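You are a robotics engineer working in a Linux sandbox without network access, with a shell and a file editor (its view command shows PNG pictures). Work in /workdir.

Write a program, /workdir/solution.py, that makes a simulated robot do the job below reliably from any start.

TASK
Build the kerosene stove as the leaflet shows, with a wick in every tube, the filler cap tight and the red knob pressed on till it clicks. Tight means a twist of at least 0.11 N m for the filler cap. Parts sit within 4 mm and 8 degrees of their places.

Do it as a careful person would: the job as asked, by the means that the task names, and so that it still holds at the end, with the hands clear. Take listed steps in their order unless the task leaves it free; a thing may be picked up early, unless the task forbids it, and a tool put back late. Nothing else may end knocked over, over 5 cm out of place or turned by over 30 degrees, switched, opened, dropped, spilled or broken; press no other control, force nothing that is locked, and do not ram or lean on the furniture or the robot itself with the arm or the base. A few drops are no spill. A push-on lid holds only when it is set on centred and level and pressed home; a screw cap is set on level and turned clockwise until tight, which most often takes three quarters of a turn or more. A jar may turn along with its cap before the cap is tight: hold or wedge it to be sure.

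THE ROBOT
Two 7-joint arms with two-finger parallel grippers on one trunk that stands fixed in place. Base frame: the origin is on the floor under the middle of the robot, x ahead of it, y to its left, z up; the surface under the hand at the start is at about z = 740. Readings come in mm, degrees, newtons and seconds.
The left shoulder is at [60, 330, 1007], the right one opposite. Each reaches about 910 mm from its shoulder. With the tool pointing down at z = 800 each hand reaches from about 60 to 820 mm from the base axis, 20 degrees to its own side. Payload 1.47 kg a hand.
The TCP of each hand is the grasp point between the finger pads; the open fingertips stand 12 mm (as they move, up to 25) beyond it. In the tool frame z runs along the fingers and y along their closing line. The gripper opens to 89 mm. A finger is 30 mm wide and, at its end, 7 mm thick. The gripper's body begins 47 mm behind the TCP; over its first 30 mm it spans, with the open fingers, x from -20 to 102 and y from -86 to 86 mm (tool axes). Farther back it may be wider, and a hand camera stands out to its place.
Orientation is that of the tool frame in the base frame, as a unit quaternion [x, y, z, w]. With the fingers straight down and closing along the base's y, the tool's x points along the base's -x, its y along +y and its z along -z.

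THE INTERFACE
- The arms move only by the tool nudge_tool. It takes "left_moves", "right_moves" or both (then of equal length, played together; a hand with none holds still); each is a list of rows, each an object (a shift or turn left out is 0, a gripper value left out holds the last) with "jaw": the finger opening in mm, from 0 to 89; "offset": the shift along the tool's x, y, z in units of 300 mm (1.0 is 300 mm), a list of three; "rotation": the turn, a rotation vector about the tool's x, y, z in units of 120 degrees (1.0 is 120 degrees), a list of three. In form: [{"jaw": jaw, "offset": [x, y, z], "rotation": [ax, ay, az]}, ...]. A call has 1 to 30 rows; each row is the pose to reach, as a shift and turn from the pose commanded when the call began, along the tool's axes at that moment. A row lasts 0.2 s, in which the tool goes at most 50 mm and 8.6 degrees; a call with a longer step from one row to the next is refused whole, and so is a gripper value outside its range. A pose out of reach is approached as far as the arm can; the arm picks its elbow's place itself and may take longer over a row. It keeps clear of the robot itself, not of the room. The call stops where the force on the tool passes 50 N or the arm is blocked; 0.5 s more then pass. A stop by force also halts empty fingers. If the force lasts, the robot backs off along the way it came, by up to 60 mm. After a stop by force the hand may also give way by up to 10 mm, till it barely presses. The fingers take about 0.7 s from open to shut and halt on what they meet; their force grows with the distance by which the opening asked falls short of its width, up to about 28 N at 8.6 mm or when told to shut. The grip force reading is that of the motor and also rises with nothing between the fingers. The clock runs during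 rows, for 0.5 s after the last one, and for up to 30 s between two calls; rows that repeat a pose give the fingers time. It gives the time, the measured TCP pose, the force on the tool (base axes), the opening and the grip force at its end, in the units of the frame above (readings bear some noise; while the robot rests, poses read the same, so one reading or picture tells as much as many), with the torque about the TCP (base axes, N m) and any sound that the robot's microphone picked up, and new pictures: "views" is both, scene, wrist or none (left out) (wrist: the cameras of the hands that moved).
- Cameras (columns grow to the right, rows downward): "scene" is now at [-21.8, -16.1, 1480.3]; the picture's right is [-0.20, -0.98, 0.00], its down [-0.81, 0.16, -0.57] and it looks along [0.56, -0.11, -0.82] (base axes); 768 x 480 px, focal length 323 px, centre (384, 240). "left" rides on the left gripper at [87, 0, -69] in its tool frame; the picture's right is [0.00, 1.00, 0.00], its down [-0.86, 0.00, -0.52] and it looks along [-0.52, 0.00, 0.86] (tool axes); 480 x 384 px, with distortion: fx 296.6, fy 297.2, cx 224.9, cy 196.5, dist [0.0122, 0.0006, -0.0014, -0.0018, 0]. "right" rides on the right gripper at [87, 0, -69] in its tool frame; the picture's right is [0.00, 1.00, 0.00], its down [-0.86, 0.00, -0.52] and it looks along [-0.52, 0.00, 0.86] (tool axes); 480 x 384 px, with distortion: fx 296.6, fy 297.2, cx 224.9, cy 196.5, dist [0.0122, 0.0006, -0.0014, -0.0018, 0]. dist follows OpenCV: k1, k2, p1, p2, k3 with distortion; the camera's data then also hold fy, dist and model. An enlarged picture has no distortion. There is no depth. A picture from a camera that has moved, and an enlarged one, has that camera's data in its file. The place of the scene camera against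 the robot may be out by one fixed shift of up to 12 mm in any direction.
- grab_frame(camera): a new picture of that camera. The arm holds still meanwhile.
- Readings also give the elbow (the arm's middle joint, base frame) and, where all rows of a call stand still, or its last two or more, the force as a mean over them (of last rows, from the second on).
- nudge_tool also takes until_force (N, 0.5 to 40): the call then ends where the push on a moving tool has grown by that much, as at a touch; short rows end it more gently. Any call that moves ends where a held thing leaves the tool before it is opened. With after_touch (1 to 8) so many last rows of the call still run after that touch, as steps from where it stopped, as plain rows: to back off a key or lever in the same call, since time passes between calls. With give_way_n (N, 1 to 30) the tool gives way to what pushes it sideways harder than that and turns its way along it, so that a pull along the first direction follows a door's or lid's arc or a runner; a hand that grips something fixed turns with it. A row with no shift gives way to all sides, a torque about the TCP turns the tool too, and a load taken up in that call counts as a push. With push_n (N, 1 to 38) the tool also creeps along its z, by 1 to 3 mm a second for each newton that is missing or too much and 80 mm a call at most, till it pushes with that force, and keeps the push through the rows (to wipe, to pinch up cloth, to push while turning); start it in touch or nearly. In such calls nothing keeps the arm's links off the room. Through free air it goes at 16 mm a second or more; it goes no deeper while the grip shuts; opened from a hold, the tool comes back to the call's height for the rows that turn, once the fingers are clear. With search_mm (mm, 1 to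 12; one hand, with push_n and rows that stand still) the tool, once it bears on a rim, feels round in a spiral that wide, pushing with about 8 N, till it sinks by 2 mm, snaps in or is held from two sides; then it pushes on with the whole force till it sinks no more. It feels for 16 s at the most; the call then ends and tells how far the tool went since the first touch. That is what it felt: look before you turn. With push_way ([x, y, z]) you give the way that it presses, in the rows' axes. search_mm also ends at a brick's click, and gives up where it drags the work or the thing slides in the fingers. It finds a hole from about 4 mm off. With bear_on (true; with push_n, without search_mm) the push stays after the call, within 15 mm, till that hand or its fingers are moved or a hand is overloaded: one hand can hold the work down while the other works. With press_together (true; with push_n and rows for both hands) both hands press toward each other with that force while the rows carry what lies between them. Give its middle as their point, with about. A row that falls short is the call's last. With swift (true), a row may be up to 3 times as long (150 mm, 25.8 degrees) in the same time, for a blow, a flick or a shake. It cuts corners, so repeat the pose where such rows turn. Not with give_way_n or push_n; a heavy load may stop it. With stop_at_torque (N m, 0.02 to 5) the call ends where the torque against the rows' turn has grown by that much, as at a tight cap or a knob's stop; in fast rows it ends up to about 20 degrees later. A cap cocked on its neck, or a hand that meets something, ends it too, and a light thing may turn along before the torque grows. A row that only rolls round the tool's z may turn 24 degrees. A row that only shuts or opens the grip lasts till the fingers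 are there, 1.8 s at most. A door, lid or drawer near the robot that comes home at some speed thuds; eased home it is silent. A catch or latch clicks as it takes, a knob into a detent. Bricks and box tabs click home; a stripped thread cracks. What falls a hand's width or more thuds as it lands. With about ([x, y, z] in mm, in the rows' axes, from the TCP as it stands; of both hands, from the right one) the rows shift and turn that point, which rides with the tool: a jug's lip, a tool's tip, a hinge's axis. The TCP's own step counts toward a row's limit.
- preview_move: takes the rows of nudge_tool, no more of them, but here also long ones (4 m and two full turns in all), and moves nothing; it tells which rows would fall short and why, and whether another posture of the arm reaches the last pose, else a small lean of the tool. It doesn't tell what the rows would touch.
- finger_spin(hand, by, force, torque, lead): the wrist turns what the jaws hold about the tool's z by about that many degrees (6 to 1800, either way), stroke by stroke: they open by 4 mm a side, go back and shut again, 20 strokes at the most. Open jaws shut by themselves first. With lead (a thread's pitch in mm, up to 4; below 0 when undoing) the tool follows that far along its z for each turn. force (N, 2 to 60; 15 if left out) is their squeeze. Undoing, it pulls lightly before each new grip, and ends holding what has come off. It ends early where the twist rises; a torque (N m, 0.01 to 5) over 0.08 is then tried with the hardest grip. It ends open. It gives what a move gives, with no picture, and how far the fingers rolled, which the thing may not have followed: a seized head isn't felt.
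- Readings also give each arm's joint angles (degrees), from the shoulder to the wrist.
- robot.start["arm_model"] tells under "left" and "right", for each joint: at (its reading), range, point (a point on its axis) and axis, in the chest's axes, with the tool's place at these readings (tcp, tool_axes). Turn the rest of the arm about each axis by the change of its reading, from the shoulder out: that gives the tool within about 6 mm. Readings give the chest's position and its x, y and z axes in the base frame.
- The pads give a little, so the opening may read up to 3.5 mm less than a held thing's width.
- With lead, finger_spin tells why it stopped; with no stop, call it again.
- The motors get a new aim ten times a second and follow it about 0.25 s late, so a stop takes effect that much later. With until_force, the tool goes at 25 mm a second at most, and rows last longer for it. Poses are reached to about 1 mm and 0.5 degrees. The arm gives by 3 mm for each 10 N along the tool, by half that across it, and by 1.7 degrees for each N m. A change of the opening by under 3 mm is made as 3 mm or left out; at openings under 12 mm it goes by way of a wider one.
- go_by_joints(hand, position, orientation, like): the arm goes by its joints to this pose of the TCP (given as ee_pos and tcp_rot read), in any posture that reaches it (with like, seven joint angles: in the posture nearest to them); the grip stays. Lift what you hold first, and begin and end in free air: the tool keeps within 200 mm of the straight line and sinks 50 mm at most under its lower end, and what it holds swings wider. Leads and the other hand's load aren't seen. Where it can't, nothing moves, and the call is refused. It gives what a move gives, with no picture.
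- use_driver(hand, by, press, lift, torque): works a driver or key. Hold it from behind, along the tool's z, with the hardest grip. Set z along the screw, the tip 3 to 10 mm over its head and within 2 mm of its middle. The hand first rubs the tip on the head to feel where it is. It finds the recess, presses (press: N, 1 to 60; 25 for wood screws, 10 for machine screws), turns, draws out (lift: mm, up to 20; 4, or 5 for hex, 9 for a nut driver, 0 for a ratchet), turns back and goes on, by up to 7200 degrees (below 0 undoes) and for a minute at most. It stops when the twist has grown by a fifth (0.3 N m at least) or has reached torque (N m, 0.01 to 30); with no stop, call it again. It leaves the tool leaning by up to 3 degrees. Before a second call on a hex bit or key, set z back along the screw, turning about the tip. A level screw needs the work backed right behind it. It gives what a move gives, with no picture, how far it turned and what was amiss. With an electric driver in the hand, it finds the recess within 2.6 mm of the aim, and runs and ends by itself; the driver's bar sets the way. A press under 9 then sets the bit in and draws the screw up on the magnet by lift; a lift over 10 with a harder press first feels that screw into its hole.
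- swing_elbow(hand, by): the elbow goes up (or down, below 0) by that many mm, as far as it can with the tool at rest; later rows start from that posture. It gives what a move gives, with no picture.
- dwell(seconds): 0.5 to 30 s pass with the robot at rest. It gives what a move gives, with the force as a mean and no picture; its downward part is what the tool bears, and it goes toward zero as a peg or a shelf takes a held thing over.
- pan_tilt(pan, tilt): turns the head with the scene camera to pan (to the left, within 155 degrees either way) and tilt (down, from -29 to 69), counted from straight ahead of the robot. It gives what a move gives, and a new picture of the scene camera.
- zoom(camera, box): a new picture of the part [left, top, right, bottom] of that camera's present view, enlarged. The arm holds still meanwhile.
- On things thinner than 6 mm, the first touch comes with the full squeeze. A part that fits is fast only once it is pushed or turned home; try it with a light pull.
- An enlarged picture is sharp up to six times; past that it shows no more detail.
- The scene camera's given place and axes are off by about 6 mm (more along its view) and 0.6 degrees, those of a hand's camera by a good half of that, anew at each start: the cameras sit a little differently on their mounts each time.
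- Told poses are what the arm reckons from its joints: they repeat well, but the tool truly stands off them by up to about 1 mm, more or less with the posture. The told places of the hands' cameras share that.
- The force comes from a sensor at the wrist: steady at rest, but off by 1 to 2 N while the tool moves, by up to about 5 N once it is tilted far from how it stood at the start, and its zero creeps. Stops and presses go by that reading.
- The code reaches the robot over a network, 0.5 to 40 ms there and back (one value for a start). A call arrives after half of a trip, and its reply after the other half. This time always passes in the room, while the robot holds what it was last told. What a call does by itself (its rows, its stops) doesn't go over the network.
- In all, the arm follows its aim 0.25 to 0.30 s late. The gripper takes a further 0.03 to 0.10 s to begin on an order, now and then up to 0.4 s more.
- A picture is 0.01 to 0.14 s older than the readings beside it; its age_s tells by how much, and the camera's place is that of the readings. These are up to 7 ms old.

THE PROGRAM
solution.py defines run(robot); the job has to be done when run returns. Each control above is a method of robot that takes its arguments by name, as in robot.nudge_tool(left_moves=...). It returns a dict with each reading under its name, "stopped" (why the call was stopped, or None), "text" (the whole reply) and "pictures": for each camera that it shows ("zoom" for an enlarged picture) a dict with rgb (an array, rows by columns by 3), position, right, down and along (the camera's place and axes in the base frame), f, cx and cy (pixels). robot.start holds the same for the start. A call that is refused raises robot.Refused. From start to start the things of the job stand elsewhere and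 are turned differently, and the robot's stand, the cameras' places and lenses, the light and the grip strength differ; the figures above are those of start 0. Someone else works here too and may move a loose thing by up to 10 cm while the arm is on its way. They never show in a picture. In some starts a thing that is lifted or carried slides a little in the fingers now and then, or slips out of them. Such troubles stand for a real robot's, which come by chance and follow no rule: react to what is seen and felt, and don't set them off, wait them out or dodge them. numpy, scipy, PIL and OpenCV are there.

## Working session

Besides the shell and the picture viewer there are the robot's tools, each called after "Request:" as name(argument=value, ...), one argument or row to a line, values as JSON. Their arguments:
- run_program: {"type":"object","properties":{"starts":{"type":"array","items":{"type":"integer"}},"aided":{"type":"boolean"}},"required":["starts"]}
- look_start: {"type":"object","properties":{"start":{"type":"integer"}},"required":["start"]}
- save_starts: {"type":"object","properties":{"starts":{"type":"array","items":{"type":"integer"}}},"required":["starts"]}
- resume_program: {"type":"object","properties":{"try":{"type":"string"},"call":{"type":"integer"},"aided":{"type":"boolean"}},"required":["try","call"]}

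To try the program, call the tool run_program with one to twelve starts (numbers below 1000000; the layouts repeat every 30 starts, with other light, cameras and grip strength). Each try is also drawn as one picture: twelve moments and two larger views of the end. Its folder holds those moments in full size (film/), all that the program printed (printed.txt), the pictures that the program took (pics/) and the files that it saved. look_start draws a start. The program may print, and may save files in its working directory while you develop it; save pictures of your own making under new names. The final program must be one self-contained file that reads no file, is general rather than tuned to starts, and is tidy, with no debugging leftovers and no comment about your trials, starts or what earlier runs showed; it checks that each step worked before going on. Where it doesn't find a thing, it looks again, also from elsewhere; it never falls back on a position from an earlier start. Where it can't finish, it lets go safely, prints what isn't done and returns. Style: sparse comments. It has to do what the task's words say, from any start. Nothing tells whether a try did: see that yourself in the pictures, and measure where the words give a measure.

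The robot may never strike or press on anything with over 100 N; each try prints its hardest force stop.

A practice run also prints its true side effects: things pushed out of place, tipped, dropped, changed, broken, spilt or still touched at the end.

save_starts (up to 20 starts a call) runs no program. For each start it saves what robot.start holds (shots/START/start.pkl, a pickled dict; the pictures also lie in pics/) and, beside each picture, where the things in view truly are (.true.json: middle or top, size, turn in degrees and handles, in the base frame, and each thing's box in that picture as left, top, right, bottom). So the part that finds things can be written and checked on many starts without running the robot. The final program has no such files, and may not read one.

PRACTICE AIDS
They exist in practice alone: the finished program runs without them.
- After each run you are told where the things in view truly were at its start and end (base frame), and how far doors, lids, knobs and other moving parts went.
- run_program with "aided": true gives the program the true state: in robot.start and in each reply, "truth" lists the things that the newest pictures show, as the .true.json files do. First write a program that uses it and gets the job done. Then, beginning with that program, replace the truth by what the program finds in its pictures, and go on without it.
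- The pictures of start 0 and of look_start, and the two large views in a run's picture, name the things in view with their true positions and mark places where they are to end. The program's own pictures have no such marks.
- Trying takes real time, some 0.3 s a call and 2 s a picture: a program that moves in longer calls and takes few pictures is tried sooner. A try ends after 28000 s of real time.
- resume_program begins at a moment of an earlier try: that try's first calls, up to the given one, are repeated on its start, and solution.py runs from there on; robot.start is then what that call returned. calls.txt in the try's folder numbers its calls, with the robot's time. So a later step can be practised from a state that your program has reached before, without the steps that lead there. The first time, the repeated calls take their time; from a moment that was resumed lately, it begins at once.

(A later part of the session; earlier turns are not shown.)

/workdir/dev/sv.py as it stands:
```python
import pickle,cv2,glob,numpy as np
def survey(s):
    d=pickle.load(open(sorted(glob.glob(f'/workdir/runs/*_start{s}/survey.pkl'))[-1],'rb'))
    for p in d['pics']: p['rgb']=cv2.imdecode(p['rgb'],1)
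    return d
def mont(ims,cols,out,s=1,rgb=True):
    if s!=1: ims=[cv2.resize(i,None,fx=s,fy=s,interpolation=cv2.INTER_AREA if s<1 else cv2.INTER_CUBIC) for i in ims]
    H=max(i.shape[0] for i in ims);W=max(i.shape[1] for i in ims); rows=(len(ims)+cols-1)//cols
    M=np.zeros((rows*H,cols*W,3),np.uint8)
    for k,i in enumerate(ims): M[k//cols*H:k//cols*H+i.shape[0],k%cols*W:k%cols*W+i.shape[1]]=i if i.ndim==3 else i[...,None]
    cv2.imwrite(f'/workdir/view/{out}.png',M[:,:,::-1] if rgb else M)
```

```bash
cd /workdir && ls runs | tail -20; ls dev; cat dev/tr.sh dev/lg.sh dev/fm.py; ls runs/021_start87 | head -20; grep -n "TROUBLE\|====" runs/021_start87/log.txt | tail -30
```

```text
016_start69
016_start72
017_start51
017_start52
017_start69
017_start72
018_start52
018_start72
019_start66
019_start72
020_start66
020_start72
021_start101
021_start84
021_start85
021_start86
021_start87
021_start88
021_start89
021_start99
build.py
cal30.pkl
cal31.pkl
cal32.pkl
cal33.pkl
cal34.pkl
cal35.pkl
cal36.pkl
cal37.pkl
cal38.pkl
cal39.pkl
cal40.pkl
cal41.pkl
collect.py
ed.py
fm.py
lg.sh
m_f.py
m_parts.py
m_parts2.py
m_tank.py
meas.py
mm.py
mont.py
off.py
p_capflip.py
p_survey.py
src_v1
st.py
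sv.py
t1.py
t10.py
t11.py
t12.py
t13.py
t14.py
t15.py
t2.py
t3.py
t4.py
t5.py
t6.py
t7.py
t8.py
t9.py
tank.pkl
tr.sh
xlib.py
#!/bin/bash
# show the lines before each trouble: tr.sh run nlines
bash dev/lg.sh runs/$1 | grep -v 'elbow\|untwist\|near\|settle\|tank q' | grep -B${2:-6} TROUBLE | cut -c1-${3:-170}
#!/bin/bash
d=${1:-$(ls -d runs/* | tail -1)}; sed 's/  */ /g; s/, /,/g; s/stopped in row [0-9]* ([a-z]* hand): the force on the tool changed[^"]*/TOUCH/' $d/log.txt | cut -c1-230
import sys,cv2,numpy as np,glob,os
# usage: fm.py cols scale run fitnumbers...   (or run:number)
cols,s,run=int(sys.argv[1]),float(sys.argv[2]),sys.argv[3]
ims=[]
for n in sys.argv[4:]:
    r=run
    if ':' in n: r,n=n.split(':')
    d=sorted(glob.glob(f'/workdir/runs/{r}*')+glob.glob(f'/workdir/runs/*_start{r}'))[-1]
    f=glob.glob(f'{d}/fit{int(n):03d}_*.jpg')[0]
    im=cv2.resize(cv2.imread(f),None,fx=s,fy=s,interpolation=cv2.INTER_AREA)
    cv2.putText(im,r+' '+os.path.basename(f)[:-4],(3,12),0,.45,(0,255,255),1); ims.append(im)
H=max(i.shape[0] for i in ims);W=max(i.shape[1] for i in ims)
M=np.zeros(((len(ims)+cols-1)//cols*H,cols*W,3),np.uint8)
for k,i in enumerate(ims): M[k//cols*H:k//cols*H+i.shape[0],k%cols*W:k%cols*W+i.shape[1]]=i
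cv2.imwrite('/workdir/view/a.png',M)
calls.txt
dump.pkl
film
film.png
fit001_refit.jpg
fit004_held.jpg
fit007_held.jpg
fit010_seated.jpg
fit011_refit.jpg
fit014_held.jpg
fit017_seated.jpg
fit022_seated.jpg
fit023_refit.jpg
fit026_held.jpg
fit029_seated.jpg
fit030_refit.jpg
fit033_held.jpg
fit036_seated.jpg
fit037_refit.jpg
fit040_held.jpg
206:==== wick go 0 t 336 cpu 68
237:==== wick go 0 t 371 cpu 74
264:==== wick go 0 t 404 cpu 81
291:==== wick go 0 t 436 cpu 87
318:==== wick go 0 t 470 cpu 93
345:==== wick go 0 t 504 cpu 99
372:==== wick go 0 t 537 cpu 105
399:==== wick go 0 t 570 cpu 112
438:==== wick go 0 t 615 cpu 121
509:==== wick go 0 t 698 cpu 140
553:TROUBLE the wick does not sit in its place
554:==== wick go 1 t 749 cpu 152
574:==== inner sleeve go 0 t 788 cpu 159
603:==== flame spreader go 0 t 828 cpu 164
632:==== outer sleeve go 0 t 859 cpu 169
665:==== heat shield go 0 t 899 cpu 177
711:==== leg go 0 t 952 cpu 190
722:TROUBLE there is no free way for the right hand
723:==== leg go 1 t 967 cpu 198
729:TROUBLE there is no free way for the right hand
730:==== leg go 2 t 980 cpu 200
731:TROUBLE there is no place to put the leg aside
732:==== leg go 3 t 980 cpu 200
734:TROUBLE there is no free way for the right hand
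735:==== leg go 4 t 980 cpu 203
736:TROUBLE there is no place to put the leg aside
737:==== leg go 5 t 980 cpu 203
739:TROUBLE there is no free way for the right hand
740:==== leg go 6 t 980 cpu 206
741:TROUBLE there is no place to put the leg aside
```

```bash
cd /workdir && bash dev/lg.sh runs/021_start87 | sed -n 700,745p; cat dev/off.py
```

```text
 fit156 held q 0.80 [('r',208,0.77),('s',277,0.83)] at [534.61 63.11 838.75] d [ 0.48 -0.39 -0.19] rot [-0.2 -0. -0. ] lean 0.4 sd [0.12 0.15 0.3 0.06 0.06]
 play5 t 942.7 r [522.7,-8.5,969.4] y173 l12 F [0.0,-0.6,-2.1] Tz 0.03 w 4.1 q [-13,17,56,105,-26,56,60] b52 
 play9 t 945.1 r [522.9,-8.9,936.1] y173 l12 F [-0.2,-0.6,-2.0] Tz 0.03 w 4.1 q [-12,20,54,108,-28,52,62] b47 
 play9 t 947.4 r [522.6,-8.8,928.3] y173 l12 F [0.2,-0.5,-2.1] Tz 0.02 w 4.1 q [-11,20,53,109,-29,51,63] b46 
 play4 t 948.8 r [522.8,-8.0,922.7] y173 l12 F [-0.1,-0.7,-1.6] Tz 0.04 w 4.1 q [-11,21,53,109,-30,51,63] b45 
lowered to -1.6 blocked False
 play3 t 950.2 r [522.8,-8.3,922.8] y173 l12 F [0.1,-0.4,0.1] Tz 0.01 w 12.0 q [-11,21,53,109,-30,50,63] b45 
 play7 t 952.1 r [522.4,-7.9,956.3] y173 l12 F [-0.1,-0.3,-0.2] Tz 0.02 w 12.0 q [-12,18,54,107,-26,54,60] b50 
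 fit157 tank q 0.65 [('r',224,0.67)] at [533.76 64.4 740.26] d [-0.35 -0.03 0.26] rot [ 0. 0. -0.] lean 0.0 sd [0.58 0.66 0.5 0. 0. ]
 fit158 tank q 0.67 [('s',377,0.68)] at [534.37 64.47 740.85] d [0.61 0.07 0.85] rot [ 0. 0. -0.2] lean 0.0 sd [0.98 1.22 0.91 0. 0. ]
 fit159 seated q 0.81 [('r',169,0.77),('s',243,0.84)] at [534.28 63.92 793.93] d [ 0.52 -0.48 -1.07] rot [-0.1 0. -0. ] lean 0.1 sd [0.2 0.18 0.15 0.07 0.07]
==== leg go 0 t 952 cpu 190
plan leg cost 6.8 right slant 12 12 wind 139 139 open 30 level 103 stopover False cpu 193
 preview every row is in reach
 travel right at 957 back 0 to [ 417.87 -115.66 933.9 ]
 play11 t 959.0 r [418.0,-115.9,933.8] y170 l12 F [-0.1,-0.5,0.3] Tz 0.02 w 30.0 q [-18,-22,51,139,12,45,33] b45 
 fit160 refit q 0.73 [('r',117,0.68),('s',120,0.78)] at [ 421.25 -117.99 748.87] d [-0.25 -1.36 -0.13] rot [ 0.1 0.3 -0. ] lean 0.1 sd [0.65 0.48 0.45 0.15 0.39]
 play3 t 960.7 r [418.2,-117.7,934.1] y170 l12 F [0.1,-0.5,0.1] Tz 0.02 w 30.0 q [-18,-22,50,139,12,45,33] b45 
 play13 t 963.9 r [419.0,-117.6,878.5] y170 l12 F [-0.1,-0.3,0.0] Tz 0.02 w 30.0 q [-23,-14,57,144,6,34,39] b34 
 play3 t 965.5 r [419.0,-117.7,878.5] y170 l12 F [-0.1,-0.4,0.1] Tz 0.02 w 14.0 q [-23,-14,57,144,6,35,39] b35 
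 play6 t 967.2 r [418.6,-117.6,930.8] y170 l12 F [0.0,-0.5,-0.4] Tz 0.02 w 14.0 q [-18,-21,50,140,11,45,34] b44 
spin cost 3.9 rise 4.666666666666667 spin 190
TROUBLE there is no free way for the right hand
==== leg go 1 t 967 cpu 198
 play9 t 974.1 r [418.4,-117.8,986.1] y170 l12 F [-0.2,-0.7,-0.4] Tz 0.04 w 14.0 q [-16,-25,45,134,12,55,31] b54 
 travel right at 1150 back 0 to [ 330. -370. 1150.]
 play21 t 979.0 r [330.0,-369.4,1150.1] y90 l0 F [-0.1,-0.2,-0.3] Tz 0.01 w 14.0 q [-40,-39,18,118,11,99,66] b82 
 untwist t 980.4 r [329.8,-370.5,1150.0] y90 l0 F [-0.1,-0.2,-0.3] Tz 0.01 w 14.0 q [-9,-36,0,118,0,97,81] b82 
spin cost 5.6 rise 4.666666666666667 spin 190
TROUBLE there is no free way for the right hand
==== leg go 2 t 980 cpu 200
TROUBLE there is no place to put the leg aside
==== leg go 3 t 980 cpu 200
spin cost 5.6 rise 4.666666666666667 spin 190
TROUBLE there is no free way for the right hand
==== leg go 4 t 980 cpu 203
TROUBLE there is no place to put the leg aside
==== leg go 5 t 980 cpu 203
spin cost 5.6 rise 4.666666666666667 spin 190
TROUBLE there is no free way for the right hand
==== leg go 6 t 980 cpu 206
TROUBLE there is no place to put the leg aside
import sys,glob,time,json,os; sys.path.insert(0,'/workdir/dev')
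from sv import *
OFFLINE=True
for f in sorted(glob.glob('/workdir/src/[0-9]*.py')): exec(compile(open(f).read(),f,'exec'))
class FakeArm:
    pose=np.eye(4)
def rundir(s): return sorted(glob.glob(f'/workdir/runs/{s}*' if '_' in str(s) else f'/workdir/runs/*_start{s}'))[-1]
def picture(f):
    p=json.load(open(f[:-4]+'.json')); p['rgb']=cv2.imread(f)[...,::-1].copy(); return p
def cameras(d):
    return {n:Camera(n,picture(f'{d}/pics/000_{n}.png'),FakeArm() if n!='scene' else None) for n in ('left','right','scene')}
def draw(fit,v,z=2,pad=20,size=None):
    o=Outline(v,fit.shape,fit.pose,fit.axes,fit.others,3,fit.slips.get(v,np.zeros(2)))
    if not o.count: return np.zeros((10,10,3),np.uint8)
    lo=np.maximum(o.pixels.min(0)-pad,0).astype(int); hi=np.minimum(o.pixels.max(0)+pad,v.size).astype(int)
    if size: z=size/max(hi-lo)
    im=cv2.resize(((v.rgb[lo[1]:hi[1],lo[0]:hi[0]]/255)**.75*255).astype(np.uint8),None,fx=z,fy=z,interpolation=cv2.INTER_CUBIC)
    for q in o.pixels: cv2.circle(im,tuple(np.round((q-lo+.5)*z-.5).astype(int).tolist()),1 if z>2.5 else 0,(255,0,255),-1)
    return im
def dumps(d):
    out=[]
    with open(f'{d}/dump.pkl','rb') as f:
        while True:
            try: out.append(pickle.load(f))
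            except EOFError: return out
def things_of(rows):
    shapes={'leaflet':LEAFLET_BULK}
    out=[Part(KINDS[n],p) if n in KINDS else Thing(shapes.get(n,WICK_HOLDER),p) for n,p,s in rows]
    for t,r in zip(out,rows): t.seat=r[2]; t.name=r[0]
    return out
def notes(s,tag='bench'):
    """list of (bench, views) as noted in a run"""
    d=rundir(s); D=dumps(d); files=sorted(glob.glob(f'{d}/pics/*_zoom.png')); meta={m[0]:m for t,m in D if t=='view'}
    files=files[len(files)-len(meta):]
    for t,n in D:
        if t!=tag: continue
        cams=cameras(d)
        for k,c in cams.items(): c.error,c.white=n['cameras'][k]
        b=Bench.__new__(Bench); b.cameras=cams; b.arms=[]; b.boards=n['boards']; b.tank=Part(STOVE,n['tank'])
        b.loose,b.fitted,b.fixtures=(things_of(n[g]) for g in ('loose','fitted','fixtures'))
        vs=[]
        for i in n['views']:
            v=View(picture(files[i-1]),cams[meta[i][1]],*meta[i][2:4]); v.number=i; vs.append(v)
        yield b,vs
def crop(v,point,r,size=150):
    c=v.project(point); h=int(r*v.scale(point))
    return cv2.resize(cv2.getRectSubPix(((v.rgb/255)**.75*255).astype(np.uint8),(2*h,2*h),tuple(map(float,c))),(size,size),interpolation=cv2.INTER_AREA if 2*h>size else cv2.INTER_CUBIC)
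def label(im,t):
    im=np.ascontiguousarray(im); cv2.putText(im,str(t),(2,11),0,.4,(255,255,0),1); return im
```

View /workdir/runs/021_start87/film.png

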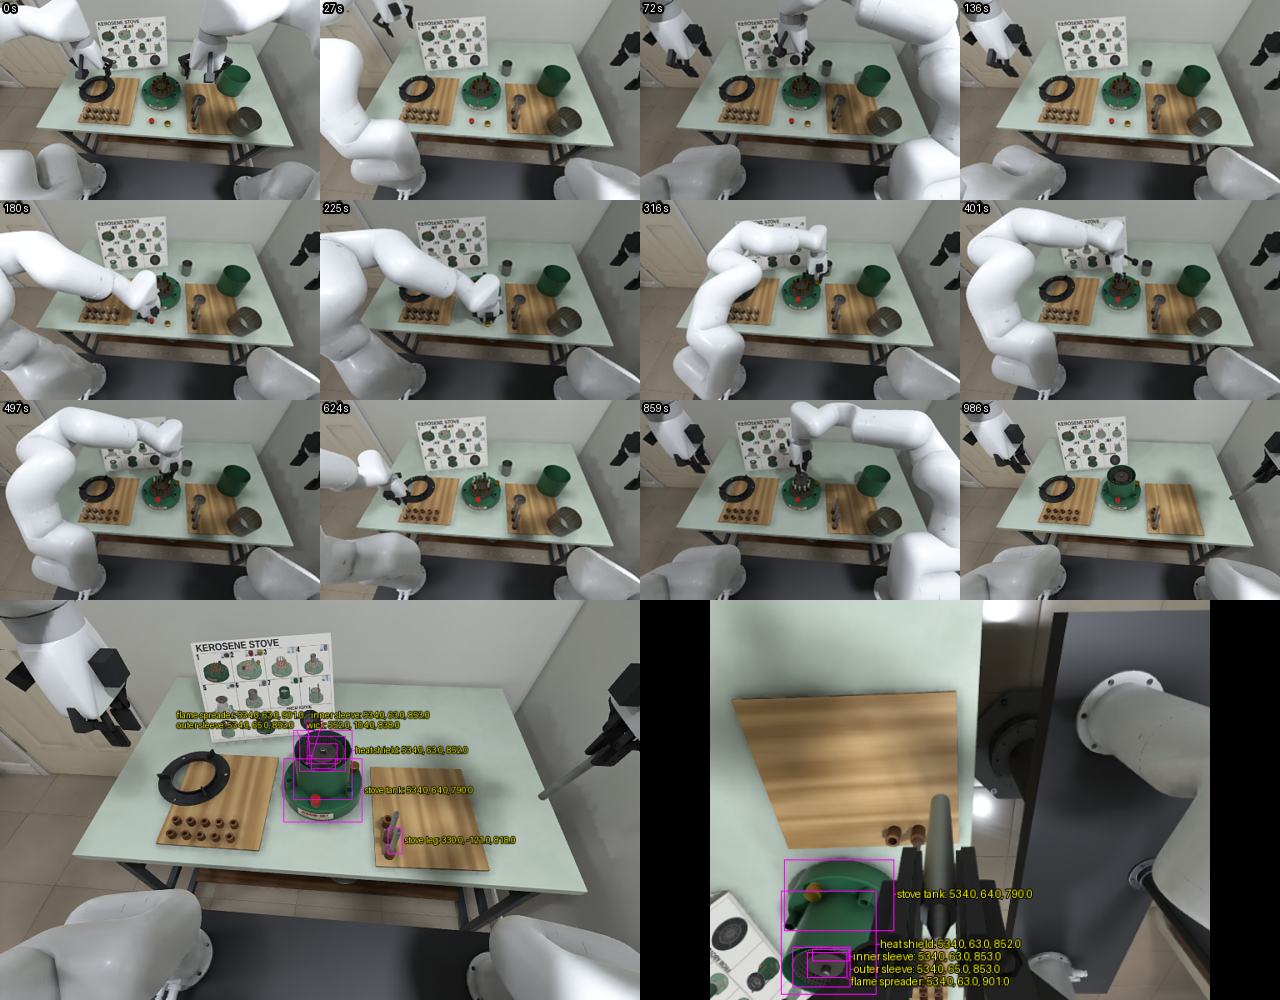

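```bash
cd /workdir && bash dev/tr.sh 021_start99 7 200 | head -70; echo; bash dev/tr.sh 021_start101 6 200 | head -30
```

```text
 play24 t 854.3 l [332.3,369.9,1152.4] y-90 l0 F [0.0,-0.1,-0.3] Tz -0.01 w 16.8 q [-20,-36,7,117,4,98,76] b82 
 play3 t 855.5 l [329.9,369.8,1150.0] y-90 l0 F [-0.2,0.1,-0.3] Tz 0.0 w 16.8 q [-20,-36,7,118,4,98,75] b82 
 preview every row is in reach
 travel right at 1150 back 0 to [ 870.25 -185.22 880.46]
 play26 t 861.5 r [870.7,-184.6,882.0] y-180 l34 F [-0.6,-1.9,-2.0] Tz 0.16 w 23.2 q [6,61,12,49,-31,39,26] b35 
 play3 t 862.6 r [870.7,-185.2,880.8] y-179 l34 F [-0.7,-1.8,-2.1] Tz 0.16 w 23.2 q [6,61,12,49,-31,39,26] b35 
 fit94 refit q 0.30 [('r',312,0.07),('s',311,0.53)] at [ 847.14 -168.23 746.74] d [-0.47 0.12 1.36] rot [-0.2 -0. 0. ] lean 13.4 sd [0.42 0.37 0.22 0.1 0.13]
TROUBLE the inner sleeve is not where it was
--
 play16 t 902.4 r [329.5,-369.5,1150.2] y90 l0 F [0.1,-0.6,-1.4] Tz 0.0 w 23.2 q [24,-39,-18,118,-12,99,98] b82 
noted bench mem ['VmHWM:\t 393948 kB\n']
plan inner sleeve cost 50.3 right slant 34 46 wind 171 134 open 23 level 68 stopover False cpu 167
 preview every row is in reach
 travel right at 1150 back 0 to [ 870.25 -185.22 880.46]
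 play26 t 912.1 r [870.7,-184.8,881.5] y-180 l34 F [-0.2,-1.9,-2.1] Tz 0.16 w 23.2 q [7,61,8,49,-27,38,25] b35 
 fit95 refit q 0.28 [('r',313,0.02),('s',311,0.55)] at [ 847.14 -168.35 746.58] d [-0.47 -0.01 1.2 ] rot [-0.1 -0. 0. ] lean 13.3 sd [0.42 0.37 0.24 0.1 0.13]
TROUBLE the inner sleeve is not where it was
--
 play14 t 987.1 r [707.4,-14.6,915.2] y160 l46 F [-0.1,-2.8,-2.7] Tz 0.28 w 6.4 q [36,37,-4,85,-55,40,91] b18 
 play9 t 989.5 r [706.8,-15.1,907.5] y160 l46 F [0.0,-2.8,-2.8] Tz 0.28 w 6.4 q [37,37,-5,86,-55,40,92] b18 
 play4 t 990.9 r [707.0,-14.0,905.9] y160 l46 F [0.1,-2.6,-1.7] Tz 0.28 w 6.4 q [37,37,-5,86,-55,40,92] b17 ["TOUCH"]
lowered to 2.9 blocked True
 play3 t 992.3 r [707.1,-14.0,905.9] y160 l46 F [0.0,-2.8,-2.1] Tz 0.28 w 14.0 q [37,37,-5,86,-55,40,92] b17 
 play7 t 994.3 r [707.2,-14.1,948.5] y160 l46 F [0.1,-2.7,-2.4] Tz 0.26 w 14.0 q [36,34,-3,84,-52,43,87] b21 
 fit108 seated q 0.50 [('r',189,0.52)] at [724.42 13.28 804.71] d [ 0.16 2.5 -6.29] rot [-0.2 0.3 -0. ] lean 0.4 sd [0.36 0.23 0.27 0.15 0.26]
TROUBLE the inner sleeve does not sit in its place
--
noted bench mem ['VmHWM:\t 471688 kB\n']
 inner sleeve [922.02 90.61 787.47] lean 37.5 axis [-0.6 -0.12 0.79]
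plan inner sleeve cost 50.9 left slant 39 22 wind 284 317 open 23 level 68 stopover False cpu 190
 preview every row is in reach
 travel left at 1150 back 0 to [843.35 86.15 844.18]
 play26 t 1047.2 l [844.2,86.1,844.5] y-93 l39 F [0.3,-0.1,-0.9] Tz -0.01 w 22.8 q [19,59,-3,62,20,20,84] b19 
 fit109 refit q 0.30 [('l',330,0.15),('s',136,0.65)] at [952.17 91.36 756.59] d [ 4.78 -4.35 2.83] rot [ -0.5 -12. -2.2] lean 49.2 sd [0.47 0.35 0.41 0.14 0.15]
TROUBLE the inner sleeve is not where it was
--
 inner sleeve [ 658.33 -194.45 783.04] lean 15.1 axis [-0.26 -0.04 0.97]
plan inner sleeve cost 15.9 right slant 24 22 wind 278 183 open 79 level 60 stopover False cpu 201
 preview every row is in reach
 travel right at 1150 back 0 to [ 636.18 -199.88 868.87]
 play23 t 1092.7 r [577.2,-233.7,1151.0] y-106 l19 F [0.6,-1.2,-1.5] Tz 0.04 w 79.2 q [51,-4,-42,96,5,69,-68] b68 
 play17 t 1096.7 r [636.3,-200.2,868.6] y-70 l24 F [0.7,-0.7,-1.8] Tz 0.04 w 78.8 q [38,28,-37,104,50,54,-138] b36 
 fit110 refit q 0.09 [('r',308,0.02),('s',230,0.18)] at [ 668.77 -191.71 742.15] d [-0.55 1.22 0.14] rot [-2. -0.1 -0.5] lean 15.1 sd [0.51 0.53 0.62 0.25 0.24]
TROUBLE the inner sleeve is not where it was
--
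 fit111 refit q 0.39 [('l',327,0.11),('s',305,0.69)] at [924.63 90.15 772.13] d [-3.09 0.65 -0.65] rot [0.4 2. 0.7] lean 48.8 sd [0.55 0.37 0.35 0.1 0.13]
 play3 t 1148.5 l [863.2,85.2,891.7] y-126 l41 F [0.2,0.2,-0.2] Tz -0.03 w 78.4 q [17,59,-1,55,12,24,64] b23 
 play3 t 1149.7 l [861.9,85.4,889.5] y-126 l41 F [-0.3,0.0,-0.2] Tz 0.01 w 78.4 q [17,59,-1,56,12,23,64] b23 
 play15 t 1153.3 l [861.6,84.7,827.9] y-126 l41 F [0.5,-0.2,-0.3] Tz -0.02 w 78.4 q [17,65,0,56,13,17,63] b17 
 play3 t 1155.1 l [861.6,84.8,827.9] y-126 l41 F [0.4,-0.4,-0.2] Tz 0.01 w 0.0 q [17,65,0,56,13,17,63] b17 
 play3 t 1156.8 l [861.6,84.8,827.9] y-126 l41 F [0.5,-0.4,-0.2] Tz 0.01 w 79.2 q [17,65,0,56,13,17,63] b17 
 play9 t 1159.2 l [861.7,85.3,889.7] y-126 l41 F [0.3,-0.4,-0.6] Tz 0.01 w 79.2 q [17,59,-1,57,13,23,64] b22 
TROUBLE the fingers missed the inner sleeve
--
noted bench mem ['VmHWM:\t 564668 kB\n']
 inner sleeve [ 658.36 -193.01 783.56] lean 15.1 axis [-0.26 -0.01 0.97]
plan inner sleeve cost 17.8 right slant 29 39 wind 128 43 open 79 level 60 stopover False cpu 220
 preview every row is in reach
 travel right at 1150 back 0 to [ 636.86 -195.41 870.68]
 play21 t 1207.2 r [636.9,-196.0,871.2] y141 l29 F [1.4,-0.1,-1.4] Tz 0.07 w 78.8 q [3,40,0,76,25,79,31] b63 
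 fit112 refit q 0.08 [('r',295,0.0),('s',253,0.18)] at [ 670.01 -191.64 742.84] d [0.63 0.97 0.32] rot [-0.5 -0.3 -0.1] lean 15.4 sd [1.01 0.61 0.56 0.24 0.27]
TROUBLE the inner sleeve is not where it was

 play9 t 755.8 l [604.1,118.7,914.9] y-145 l47 F [-0.9,-0.8,0.6] Tz -0.04 w 61.6 q [29,17,4,113,-64,50,112] b18 
 play4 t 757.2 l [604.4,118.4,911.6] y-145 l47 F [-0.3,-0.3,4.1] Tz -0.05 w 61.6 q [29,17,4,113,-64,49,113] b17 
lowered to 1.0 blocked False
 play3 t 758.5 l [604.3,118.5,909.7] y-145 l47 F [-1.0,-0.6,1.0] Tz -0.06 w 69.9 q [29,17,4,113,-64,49,113] b17 
 play7 t 760.5 l [603.8,118.4,943.6] y-145 l47 F [-0.9,-0.6,0.7] Tz -0.06 w 69.9 q [29,14,4,112,-61,51,108] b20 
 fit111 seated q 0.33 [('l',262,0.33)] at [618.75 125.23 818.44] d [ 2.01 -0.97 7.44] rot [1.6 4.7 0. ] lean 4.9 sd [0.23 0.22 0.36 0.14 0.14]
TROUBLE the inner sleeve does not sit in its place
--
 inner sleeve [844.84 196.75 806.12] lean 44.0 axis [-0.68 -0.15 0.72]
plan inner sleeve cost 10.0 left slant 42 12 wind 317 320 open 79 level 60 stopover False cpu 152
 preview every row is in reach
 travel left at 1150 back 0 to [818.17 189.58 896.41]
 play24 t 806.3 l [817.7,189.5,895.9] y-54 l42 F [-0.8,-0.5,1.1] Tz -0.04 w 78.8 q [25,48,-14,71,-33,35,165] b24 
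 fit112 refit q 0.29 [('l',364,0.3)] at [883.95 208.8 779.89] d [10.27 5.86 4.36] rot [0.3 1.6 0.6] lean 42.5 sd [0.54 0.54 0.31 0.2 0.19]
TROUBLE the inner sleeve is not where it was
--
plan inner sleeve cost 25.4 right slant 23 31 wind 307 231 open 72 level 60 stopover False cpu 166
 preview every row is in reach
 travel right at 1150 back 0 to [ 548.14 -120.31 873.1 ]
 play23 t 862.6 r [476.0,-202.0,1149.6] y-104 l16 F [0.6,-0.5,1.1] Tz 0.05 w 72.1 q [64,-22,-42,106,-4,78,-52] b74 
 play22 t 867.5 r [547.1,-119.7,872.4] y-30 l24 F [1.3,-0.2,0.6] Tz 0.04 w 72.1 q [56,39,-54,94,48,84,-162] b62 
 fit113 refit q 0.21 [('r',365,0.08),('s',237,0.41)] at [ 569.71 -118.1 742.37] d [ 2.02 0.11 -0.11] rot [ 0.5 -1.9 0.1] lean 11.5 sd [0.76 0.58 1.04 0.15 0.24]
TROUBLE the inner sleeve is not where it was
--
 fit114 refit q 0.38 [('l',341,0.07),('s',295,0.74)] at [880.52 204.48 782.62] d [ 2.65 -0.78 6.2 ] rot [ 0.2 -3.9 -0.7] lean 51.2 sd [0.74 0.66 0.98 0.14 0.13]
 play3 t 921.3 l [818.2,192.8,907.6] y-162 l39 F [-0.6,-0.6,0.8] Tz 0.0 w 78.8 q [7,42,5,80,-38,23,62] b17 
 play17 t 925.3 l [817.9,192.5,835.4] y-162 l39 F [-0.5,-0.5,1.0] Tz -0.01 w 78.8 q [10,49,0,80,-42,16,68] b10 
 play3 t 927.0 l [818.0,192.7,835.2] y-162 l39 F [-0.5,-0.7,1.1] Tz 0.01 w 0.0 q [10,49,0,80,-42,16,68] b10 
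 play3 t 928.8 l [818.0,192.7,835.2] y-162 l39 F [-0.5,-0.7,1.0] Tz 0.01 w 78.8 q [10,49,0,80,-42,16,68] b10 
 play9 t 931.1 l [818.3,193.2,907.1] y-162 l39 F [-0.6,-0.6,0.8] Tz 0.0 w 78.8 q [8,42,4,80,-37,23,61] b17 
```

```bash
cd /workdir && bash dev/lg.sh runs/021_start88 | sed -n '/pot ring go 0/,$p' | grep -v "play\|untwist\|elbow\|travel" | cut -c1-200; echo;  bash dev/lg.sh runs/021_start85 | sed -n '/pot ring go 0/,$p' | grep -v "play\|untwist\|elbow\|travel" | cut -c1-200; grep -h "pot ring" runs/021_start8[58]/log.txt | grep -v "====\|plan\|TROUB"
```

```text
==== pot ring go 0 t 974 cpu 202
plan pot ring cost 30.6 left slant 22 22 wind 97 126 open 21 level 4.5 stopover False cpu 211
 preview every row is in reach
 fit157 refit q 0.48 [('l',312,0.5),('s',437,0.47)] at [554.45 279.85 739.94] d [ 1.28 1.16 -5.26] rot [-0.1 0.4 -0.7] lean 0.1 sd [0.47 0.44 0.15 0.08 0.08]
TROUBLE no hand can bring the pot ring to its place
==== pot ring go 1 t 1001 cpu 220
 settle [ 1.28 0.59 -0.83] [ 0.07 -0.36 0.13]
noted bench mem ['VmHWM:\t 400264 kB\n']
TROUBLE no hand can bring the pot ring to its place
==== pot ring go 2 t 1046 cpu 230
pot ring [(0.93,0.66)]
noted bench mem ['VmHWM:\t 419564 kB\n']
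 pot ring [551.49 279.03 760.21] lean 0.2 axis [-0. -0. 1.]
plan pot ring cost 7.8 left slant 0 0 wind 115 145 open 21 level 4.5 stopover False cpu 238
 preview every row is in reach
 fit158 refit q 0.59 [('l',274,0.52),('s',437,0.63)] at [550.46 278.15 748.86] d [-1.06 -0.89 1.65] rot [-0.1 0.1 0. ] lean 0.0 sd [0.33 0.26 0.17 0.06 0.07]
spin cost 0.9 rise 0.0 spin 120
 fit159 tank q 0.66 [('l',51,0.72)] at [522.68 -39.07 739.73] d [-0.54 -2.37 -0.27] rot [-0. 0. 0.] lean 0.0 sd [1.27 1.07 1.02 0. 0. ]
 fit160 tank q 0.67 [('s',336,0.68)] at [522.52 -37.53 739.08] d [-0.7 -0.83 -0.92] rot [-0. 0. -0.] lean 0.0 sd [1.14 1.32 0.85 0. 0. ]
 near 0.42 far 0.33
 fit161 held q 0.42 [('l',120,0.39),('s',401,0.43)] at [521.35 -37.57 946.78] d [-2.12 0.27 -1.66] rot [ 0.2 -1.2 0.7] lean 1.2 sd [0.26 0.27 0.24 0.11 0.09]
lowered to 0.7 blocked False
 fit162 tank q 0.60 [('l',29,0.69)] at [521.16 -37.87 739.66] d [-2.06 -1.18 -0.34] rot [-0. 0. 0.] lean 0.0 sd [0.8 0.82 0.49 0. 0. ]
 fit163 tank q 0.62 [('s',296,0.63)] at [519.01 -37.78 742.76] d [-4.21 -1.09 2.76] rot [ 0. -0. -0.2] lean 0.0 sd [1.14 1.33 0.89 0. 0. ]
 fit164 seated q 0.40 [('l',251,0.45),('s',424,0.37)] at [522.98 -37.16 922.95] d [0.56 0.24 2.95] rot [-3.3 1.8 -0.2] lean 3.8 sd [0.33 0.25 0.3 0.11 0.1 ]

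==== pot ring go 0 t 1015 cpu 205
plan pot ring cost 9.9 left slant 12 12 wind 270 271 open 21 level 4.5 stopover False cpu 211
 preview every row is in reach
 fit164 refit q 0.08 [('l',269,0.09),('s',437,0.08)] at [486.82 322.89 747.01] d [ 2.35 -7.34 0.45] rot [-0.4 -0.3 0.8] lean 0.8 sd [0.53 0.48 0.45 0.22 0.23]
TROUBLE the pot ring is not where it was
==== pot ring go 1 t 1031 cpu 212
pot ring [(0.9,0.68)]
noted bench mem ['VmHWM:\t 446500 kB\n']
 pot ring [494.64 274.75 760.1 ] lean 0.4 axis [-0.01 -0. 1. ]
plan pot ring cost 3.1 left slant 0 0 wind 276 271 open 21 level 4.5 stopover False cpu 220
 preview every row is in reach
 fit165 refit q 0.60 [('l',243,0.58),('s',436,0.62)] at [494.05 274.15 748.83] d [-0.68 -0.61 1.73] rot [-0.1 0.3 0.1] lean 0.1 sd [0.31 0.22 0.18 0.07 0.07]
 settle [ 0.5 0.57 -0.41] [-0.51 0.42 0.51]
spin cost 0.1 rise 0.0 spin 120
 settle [ 0.83 1.76 -1.31] [ 0.21 -0.41 -0.15]
 fit166 tank q 0.61 [('l',47,0.67)] at [482.42 20.29 739.98] d [-0.25 0.41 -0.02] rot [ 0. 0. -0.] lean 0.0 sd [1.37 0.98 1.07 0. 0. ]
 fit167 tank q 0.64 [('s',362,0.65)] at [482.21 19.88 739.03] d [-0.46 0.01 -0.97] rot [-0. -0. -0.6] lean 0.0 sd [1.14 1.3 0.85 0. 0. ]
 near 0.45 far 0.45
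 fit168 held q 0.45 [('l',154,0.37),('s',400,0.49)] at [481.55 20.37 943.31] d [-2.98 1.18 -3.99] rot [-1.3 -1.6 0.5] lean 1.8 sd [0.23 0.25 0.27 0.1 0.09]
 fit169 tank q 0.58 [('l',68,0.62)] at [481.8 19.93 739.57] d [-0.87 0.05 -0.43] rot [-0. 0. -0.] lean 0.0 sd [0.77 0.77 0.45 0. 0. ]
 fit170 tank q 0.67 [('s',360,0.68)] at [481.86 20.03 738.83] d [ 0.06 0.1 -1.17] rot [-0. -0. -0.5] lean 0.0 sd [1.13 1.29 0.84 0. 0. ]
 near 0.44 far 0.44
 fit171 held q 0.44 [('l',153,0.41),('s',406,0.46)] at [483.5 18.99 947.52] d [-0.38 -0.11 0.03] rot [-0.1 -0.1 -0. ] lean 0.2 sd [0.12 0.13 0.18 0.1 0.08]
spin cost 0.4 rise 0.0 spin 0
 fit172 tank q 0.61 [('l',72,0.64)] at [481.93 19.79 739.34] d [ 0.12 -0.14 -0.66] rot [-0. 0. -0.1] lean 0.0 sd [0.73 0.75 0.42 0. 0. ]
 fit173 tank q 0.68 [('s',361,0.69)] at [482.15 20.01 738.45] d [ 0.22 0.22 -1.55] rot [-0. -0. -0.3] lean 0.0 sd [1.14 1.29 0.82 0. 0. ]
 near 0.45 far 0.45
 fit174 held q 0.45 [('l',156,0.43),('s',406,0.46)] at [483.82 18.64 947.93] d [ 0.2 -0.31 -0.26] rot [-0.1 0.1 -0.4] lean 0.1 sd [0.11 0.12 0.17 0.09 0.09]
lowered to -0.8 blocked False
 fit175 tank q 0.34 [('l',6,0.5)] at [479.77 19.02 740.02] d [-2.16 -0.77 0.02] rot [-0. 0. 0.] lean 0.0 sd [0.84 1.65 1.5 0. 0. ]
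 fit176 tank q 0.65 [('s',270,0.67)] at [481.03 19.43 740.74] d [-0.9 -0.36 0.74] rot [ 0. 0. -0.7] lean 0.0 sd [1.15 1.31 0.88 0. 0. ]
 fit177 seated q 0.48 [('l',217,0.47),('s',408,0.48)] at [482.84 18.79 918.43] d [-1.12 0.11 -1.57] rot [-0.1 -0.3 -0.7] lean 0.4 sd [0.31 0.27 0.32 0.1 0.1 ]
 settle [-0.1 -1.7 0.3] [-0.16 0. 0. ]
pot ring [(0.89, 0.68)]
   pot ring [484.38 330.22 759.56] lean 0.4 axis [-0.01 -0.    1.  ]
pot ring [(0.9, 0.68)]
   pot ring [494.64 274.75 760.1 ] lean 0.4 axis [-0.01 -0.    1.  ]
pot ring [(0.91, 0.63)]
   pot ring [553.09 278.67 758.2 ] lean 0.4 axis [-0.01 -0.    1.  ]
pot ring [(0.93, 0.66)]
   pot ring [551.49 279.03 760.21] lean 0.2 axis [-0. -0.  1.]
```

```bash
cd /workdir && python3 dev/fm.py 2 0.7 021_start99 94 97 100 103 108 021_start101:111 021_start101:105 021_start101:108; ls runs/021_start99/fit09* runs/021_start99/fit10* runs/021_start101/fit10*
```

```text
runs/021_start101/fit102_held.jpg
runs/021_start101/fit105_held.jpg
runs/021_start101/fit108_held.jpg
runs/021_start99/fit090_held.jpg
runs/021_start99/fit093_seated.jpg
runs/021_start99/fit094_refit.jpg
runs/021_start99/fit095_refit.jpg
runs/021_start99/fit096_refit.jpg
runs/021_start99/fit099_held.jpg
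runs/021_start99/fit102_held.jpg
runs/021_start99/fit105_held.jpg
runs/021_start99/fit108_seated.jpg
runs/021_start99/fit109_refit.jpgTraceback (most recent call last):
  File "/workdir/dev/fm.py", line 9, in <module>
    f=glob.glob(f'{d}/fit{int(n):03d}_*.jpg')[0]
      ~~~~~~~~~~~~~~~~~~~~~~~~~~~~~~~~~~~~~~~^^^
IndexError: list index out of range
```

```bash
cd /workdir && python3 dev/fm.py 2 0.7 021_start99 94 96 99 105 108 109 021_start101:111 021_start101:108
```

```text
(no output)
```

View /workdir/view/a.png

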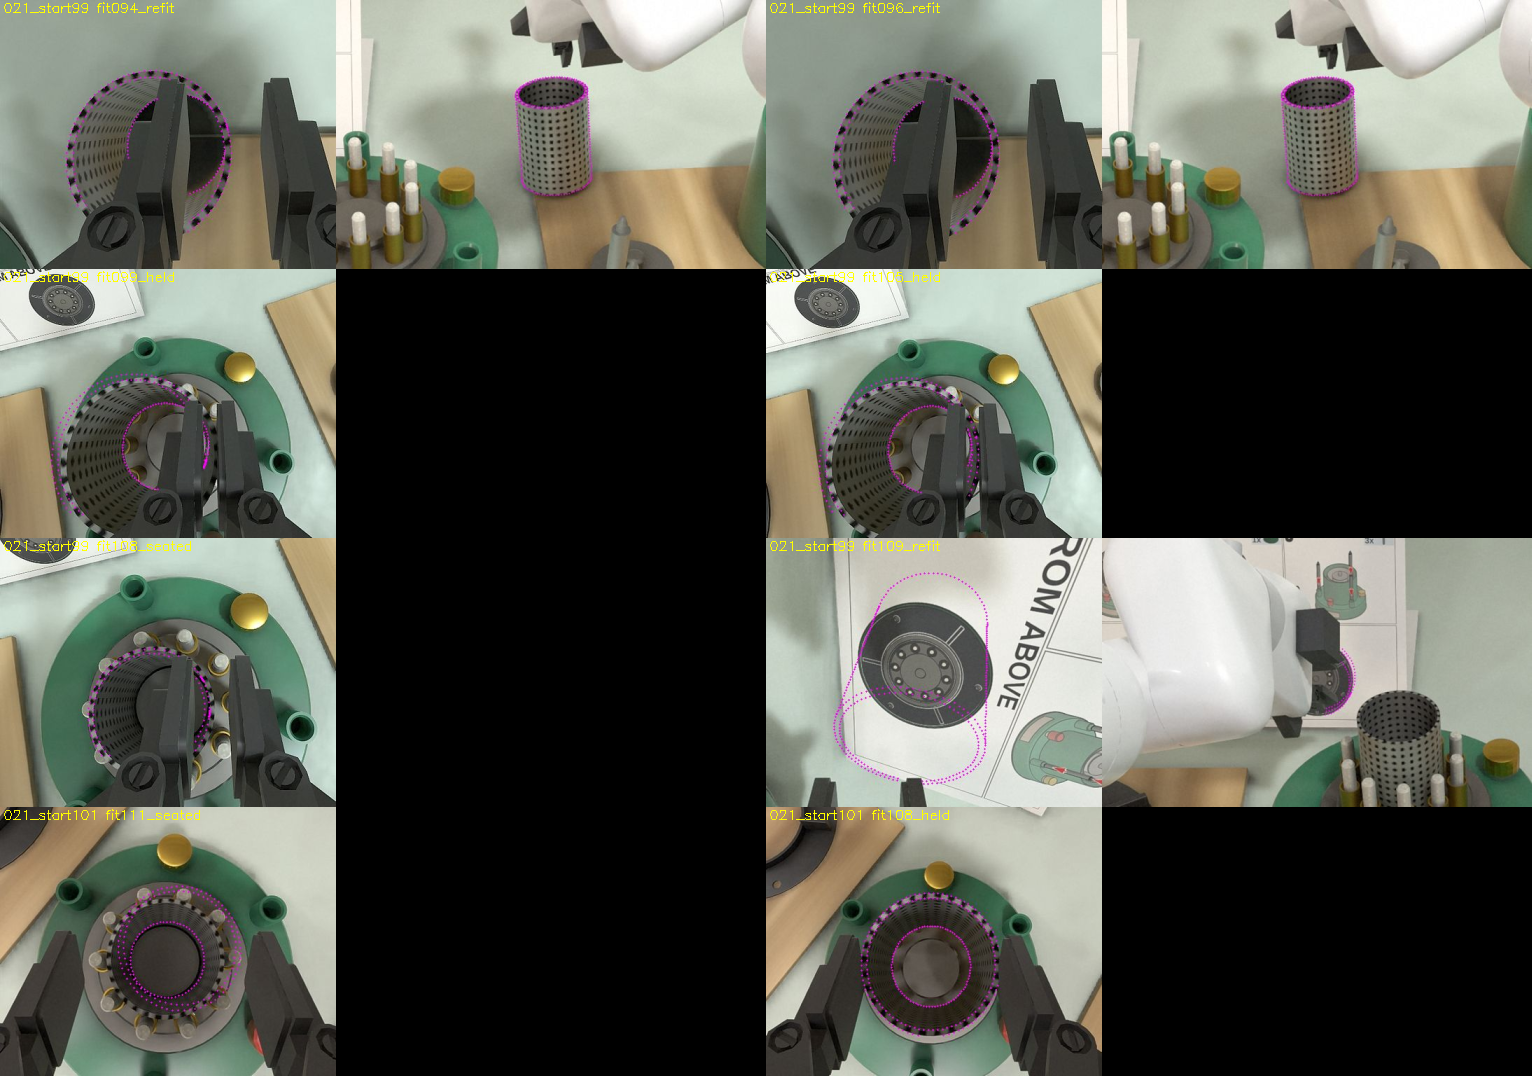

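```bash
cd /workdir && cat dev/ed.py dev/st.py && python3 dev/st.py 021
```

```text
def sub(p,a,b,n=1):
    p='/workdir/src/'+p; t=open(p).read()
    assert t.count(a)>=1,('missing',p,a[:60])
    assert n==0 or t.count(a)==n,('count',t.count(a),a[:60])
    open(p,'w').write(t.replace(a,b))
def between(p,a,b,new):
    p='/workdir/src/'+p; t=open(p).read()
    i=t.index(a); j=t.index(b,i+1) if b else len(t)
    open(p,'w').write(t[:i]+new+t[j:])
import sys,re,glob,numpy as np,collections
np.set_printoptions(precision=2,suppress=True,linewidth=200)
rows=collections.defaultdict(list); low=collections.defaultdict(list); seat=collections.defaultdict(list)
vec=lambda s:np.array(s.replace(',',' ').split(),float)
for d in sorted(sum((glob.glob(f'/workdir/runs/{p}*') for p in sys.argv[1:]),[])):
    kind=None
    for l in open(d+'/log.txt'):
        m=re.match(r'==== (.*) go (\d)',l)
        if m: kind=m[1]; first=m[2]=='0'; firstlow=first; continue
        m=re.search(r'play\d+ t \S+ [lr] \[(.*?)\] y(\S+) l',l)
        if m: yaw=np.radians(float(m[2]))
        m=re.search(r'held q (\S+) .* d \[(.*?)\] rot \[(.*?)\]',l)
        if m and first:
            R=np.array([[np.cos(yaw),np.sin(yaw),0],[-np.sin(yaw),np.cos(yaw),0],[0,0,1]])
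            rows[kind].append(np.r_[float(m[1]),R@vec(m[2]),R@vec(m[3])]); first=False
        m=re.match(r'lowered to (\S+)',l)
        if m and firstlow: low[kind].append(float(m[1])); firstlow=False
        m=re.search(r'seated q (\S+) .* d \[(.*?)\] rot \[(.*?)\] lean (\S+)',l)
        if m: seat[kind].append(np.r_[float(m[1]),np.hypot(*vec(m[2])[:2]),vec(m[2])[2],float(m[4])])
for k in rows:
    a=np.array(rows[k]); s=np.array(seat[k])
    print(k,len(a),'\n  held med',np.median(a,0),'mad',1.5*np.median(abs(a-np.median(a,0)),0),'minq',a[:,0].min())
    print('  low',np.round(sorted(low[k])[:2],1),np.round(sorted(low[k])[-7:],1))
    if len(s): print('  seated min',s.min(0),'max',s.max(0))
red knob 8 
  held med [ 0.61  0.53 -0.13 -0.08 -0.05 -0.82  0.  ] mad [0.03 2.06 0.78 1.41 0.14 0.21 0.  ] minq 0.51
  low [0.5 1.1] [1.1 1.1 1.4 1.6 2.1 8.  9.2]
  seated min [ 0.43  0.25 -0.5   0.1 ] max [0.72 0.82 0.71 0.8 ]
filler cap 8 
  held med [ 0.65  0.98  0.   -0.56  0.01 -0.35  0.  ] mad [0.04 0.31 0.43 0.64 0.11 0.28 0.  ] minq 0.54
  low [-1.8 -1.3] [-1.3 -0.9 -0.9 -0.6 -0.6 -0.4  0.3]
  seated min [ 0.76  0.1  -4.63  0.3 ] max [0.81 1.19 0.04 1.5 ]
wick 80 
  held med [ 0.62  0.5  -0.12 -0.64 -0.03 -0.3   0.  ] mad [0.05 1.57 0.68 0.93 0.27 0.91 0.  ] minq 0.44
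  low [-1.4 -1.3] [16.3 18.2 24.4 24.9 25.1 25.2 26.4]
  seated min [ 0.42  0.06 -5.1   0.  ] max [0.84 1.69 1.5  1.8 ]
inner sleeve 7 
  held med [ 0.53  0.31 -0.36 -0.28 -0.02  0.13  0.  ] mad [0.02 1.01 0.2  0.27 0.19 0.56 0.  ] minq 0.45
  low [-0.9 -0.8] [-0.9 -0.8 -0.6 -0.5 -0.4  0.1  1. ]
  seated min [ 0.33  0.28 -6.29  0.1 ] max [0.57 2.51 7.44 4.9 ]
flame spreader 4 
  held med [ 0.6   0.25 -0.54 -1.83  0.11 -0.68  0.  ] mad [0.01 0.61 0.64 0.5  0.16 0.37 0.  ] minq 0.6
  low [-1.2 -1.2] [-1.2 -1.2 -0.5 -0.3]
  seated min [ 0.54  0.16 -1.39  0.2 ] max [ 0.71  1.33 -0.32  0.4 ]
outer sleeve 6 
  held med [ 0.66 -0.62 -0.88 -0.46 -0.04 -0.27  0.  ] mad [0.05 0.21 0.68 2.8  0.31 0.35 0.  ] minq 0.59
  low [-1.8 -1.4] [-1.8 -1.4 -0.9 -0.5  0.   0.5]
  seated min [ 0.46  0.57 -1.24  0.2 ] max [0.58 1.33 0.1  1.4 ]
heat shield 6 
  held med [ 0.76 -1.02 -0.86 -0.19  0.25  0.16  0.  ] mad [0.03 0.32 1.16 2.65 0.23 0.27 0.  ] minq 0.74
  low [-1.6 -1.2] [-1.6 -1.2 -0.9 -0.7 -0.7 -0.7]
  seated min [ 0.76  0.16 -1.61  0.  ] max [0.86 0.82 0.88 0.3 ]
leg 13 
  held med [0.81 0.26 0.1  0.29 0.09 0.05 0.  ] mad [0.02 1.34 0.28 1.14 0.3  0.27 0.  ] minq 0.75
  low [-0.9 -0.8] [ 1.1  1.4  2.   3.1 13.6 30.6 30.9]
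  seated min [ 0.76  0.19 -2.91  0.  ] max [0.84 2.77 2.18 1.8 ]
pot ring 2 
  held med [ 0.47 -0.28 -2.63 -4.18  2.54 -0.52 -0.45] mad [0.08 0.47 0.45 1.41 1.75 0.14 0.83] minq 0.42
  low [0.1 0.7] [0.1 0.7]
  seated min [ 0.4   0.35 -1.57  0.1 ] max [0.51 1.13 2.95 3.8 ]
```

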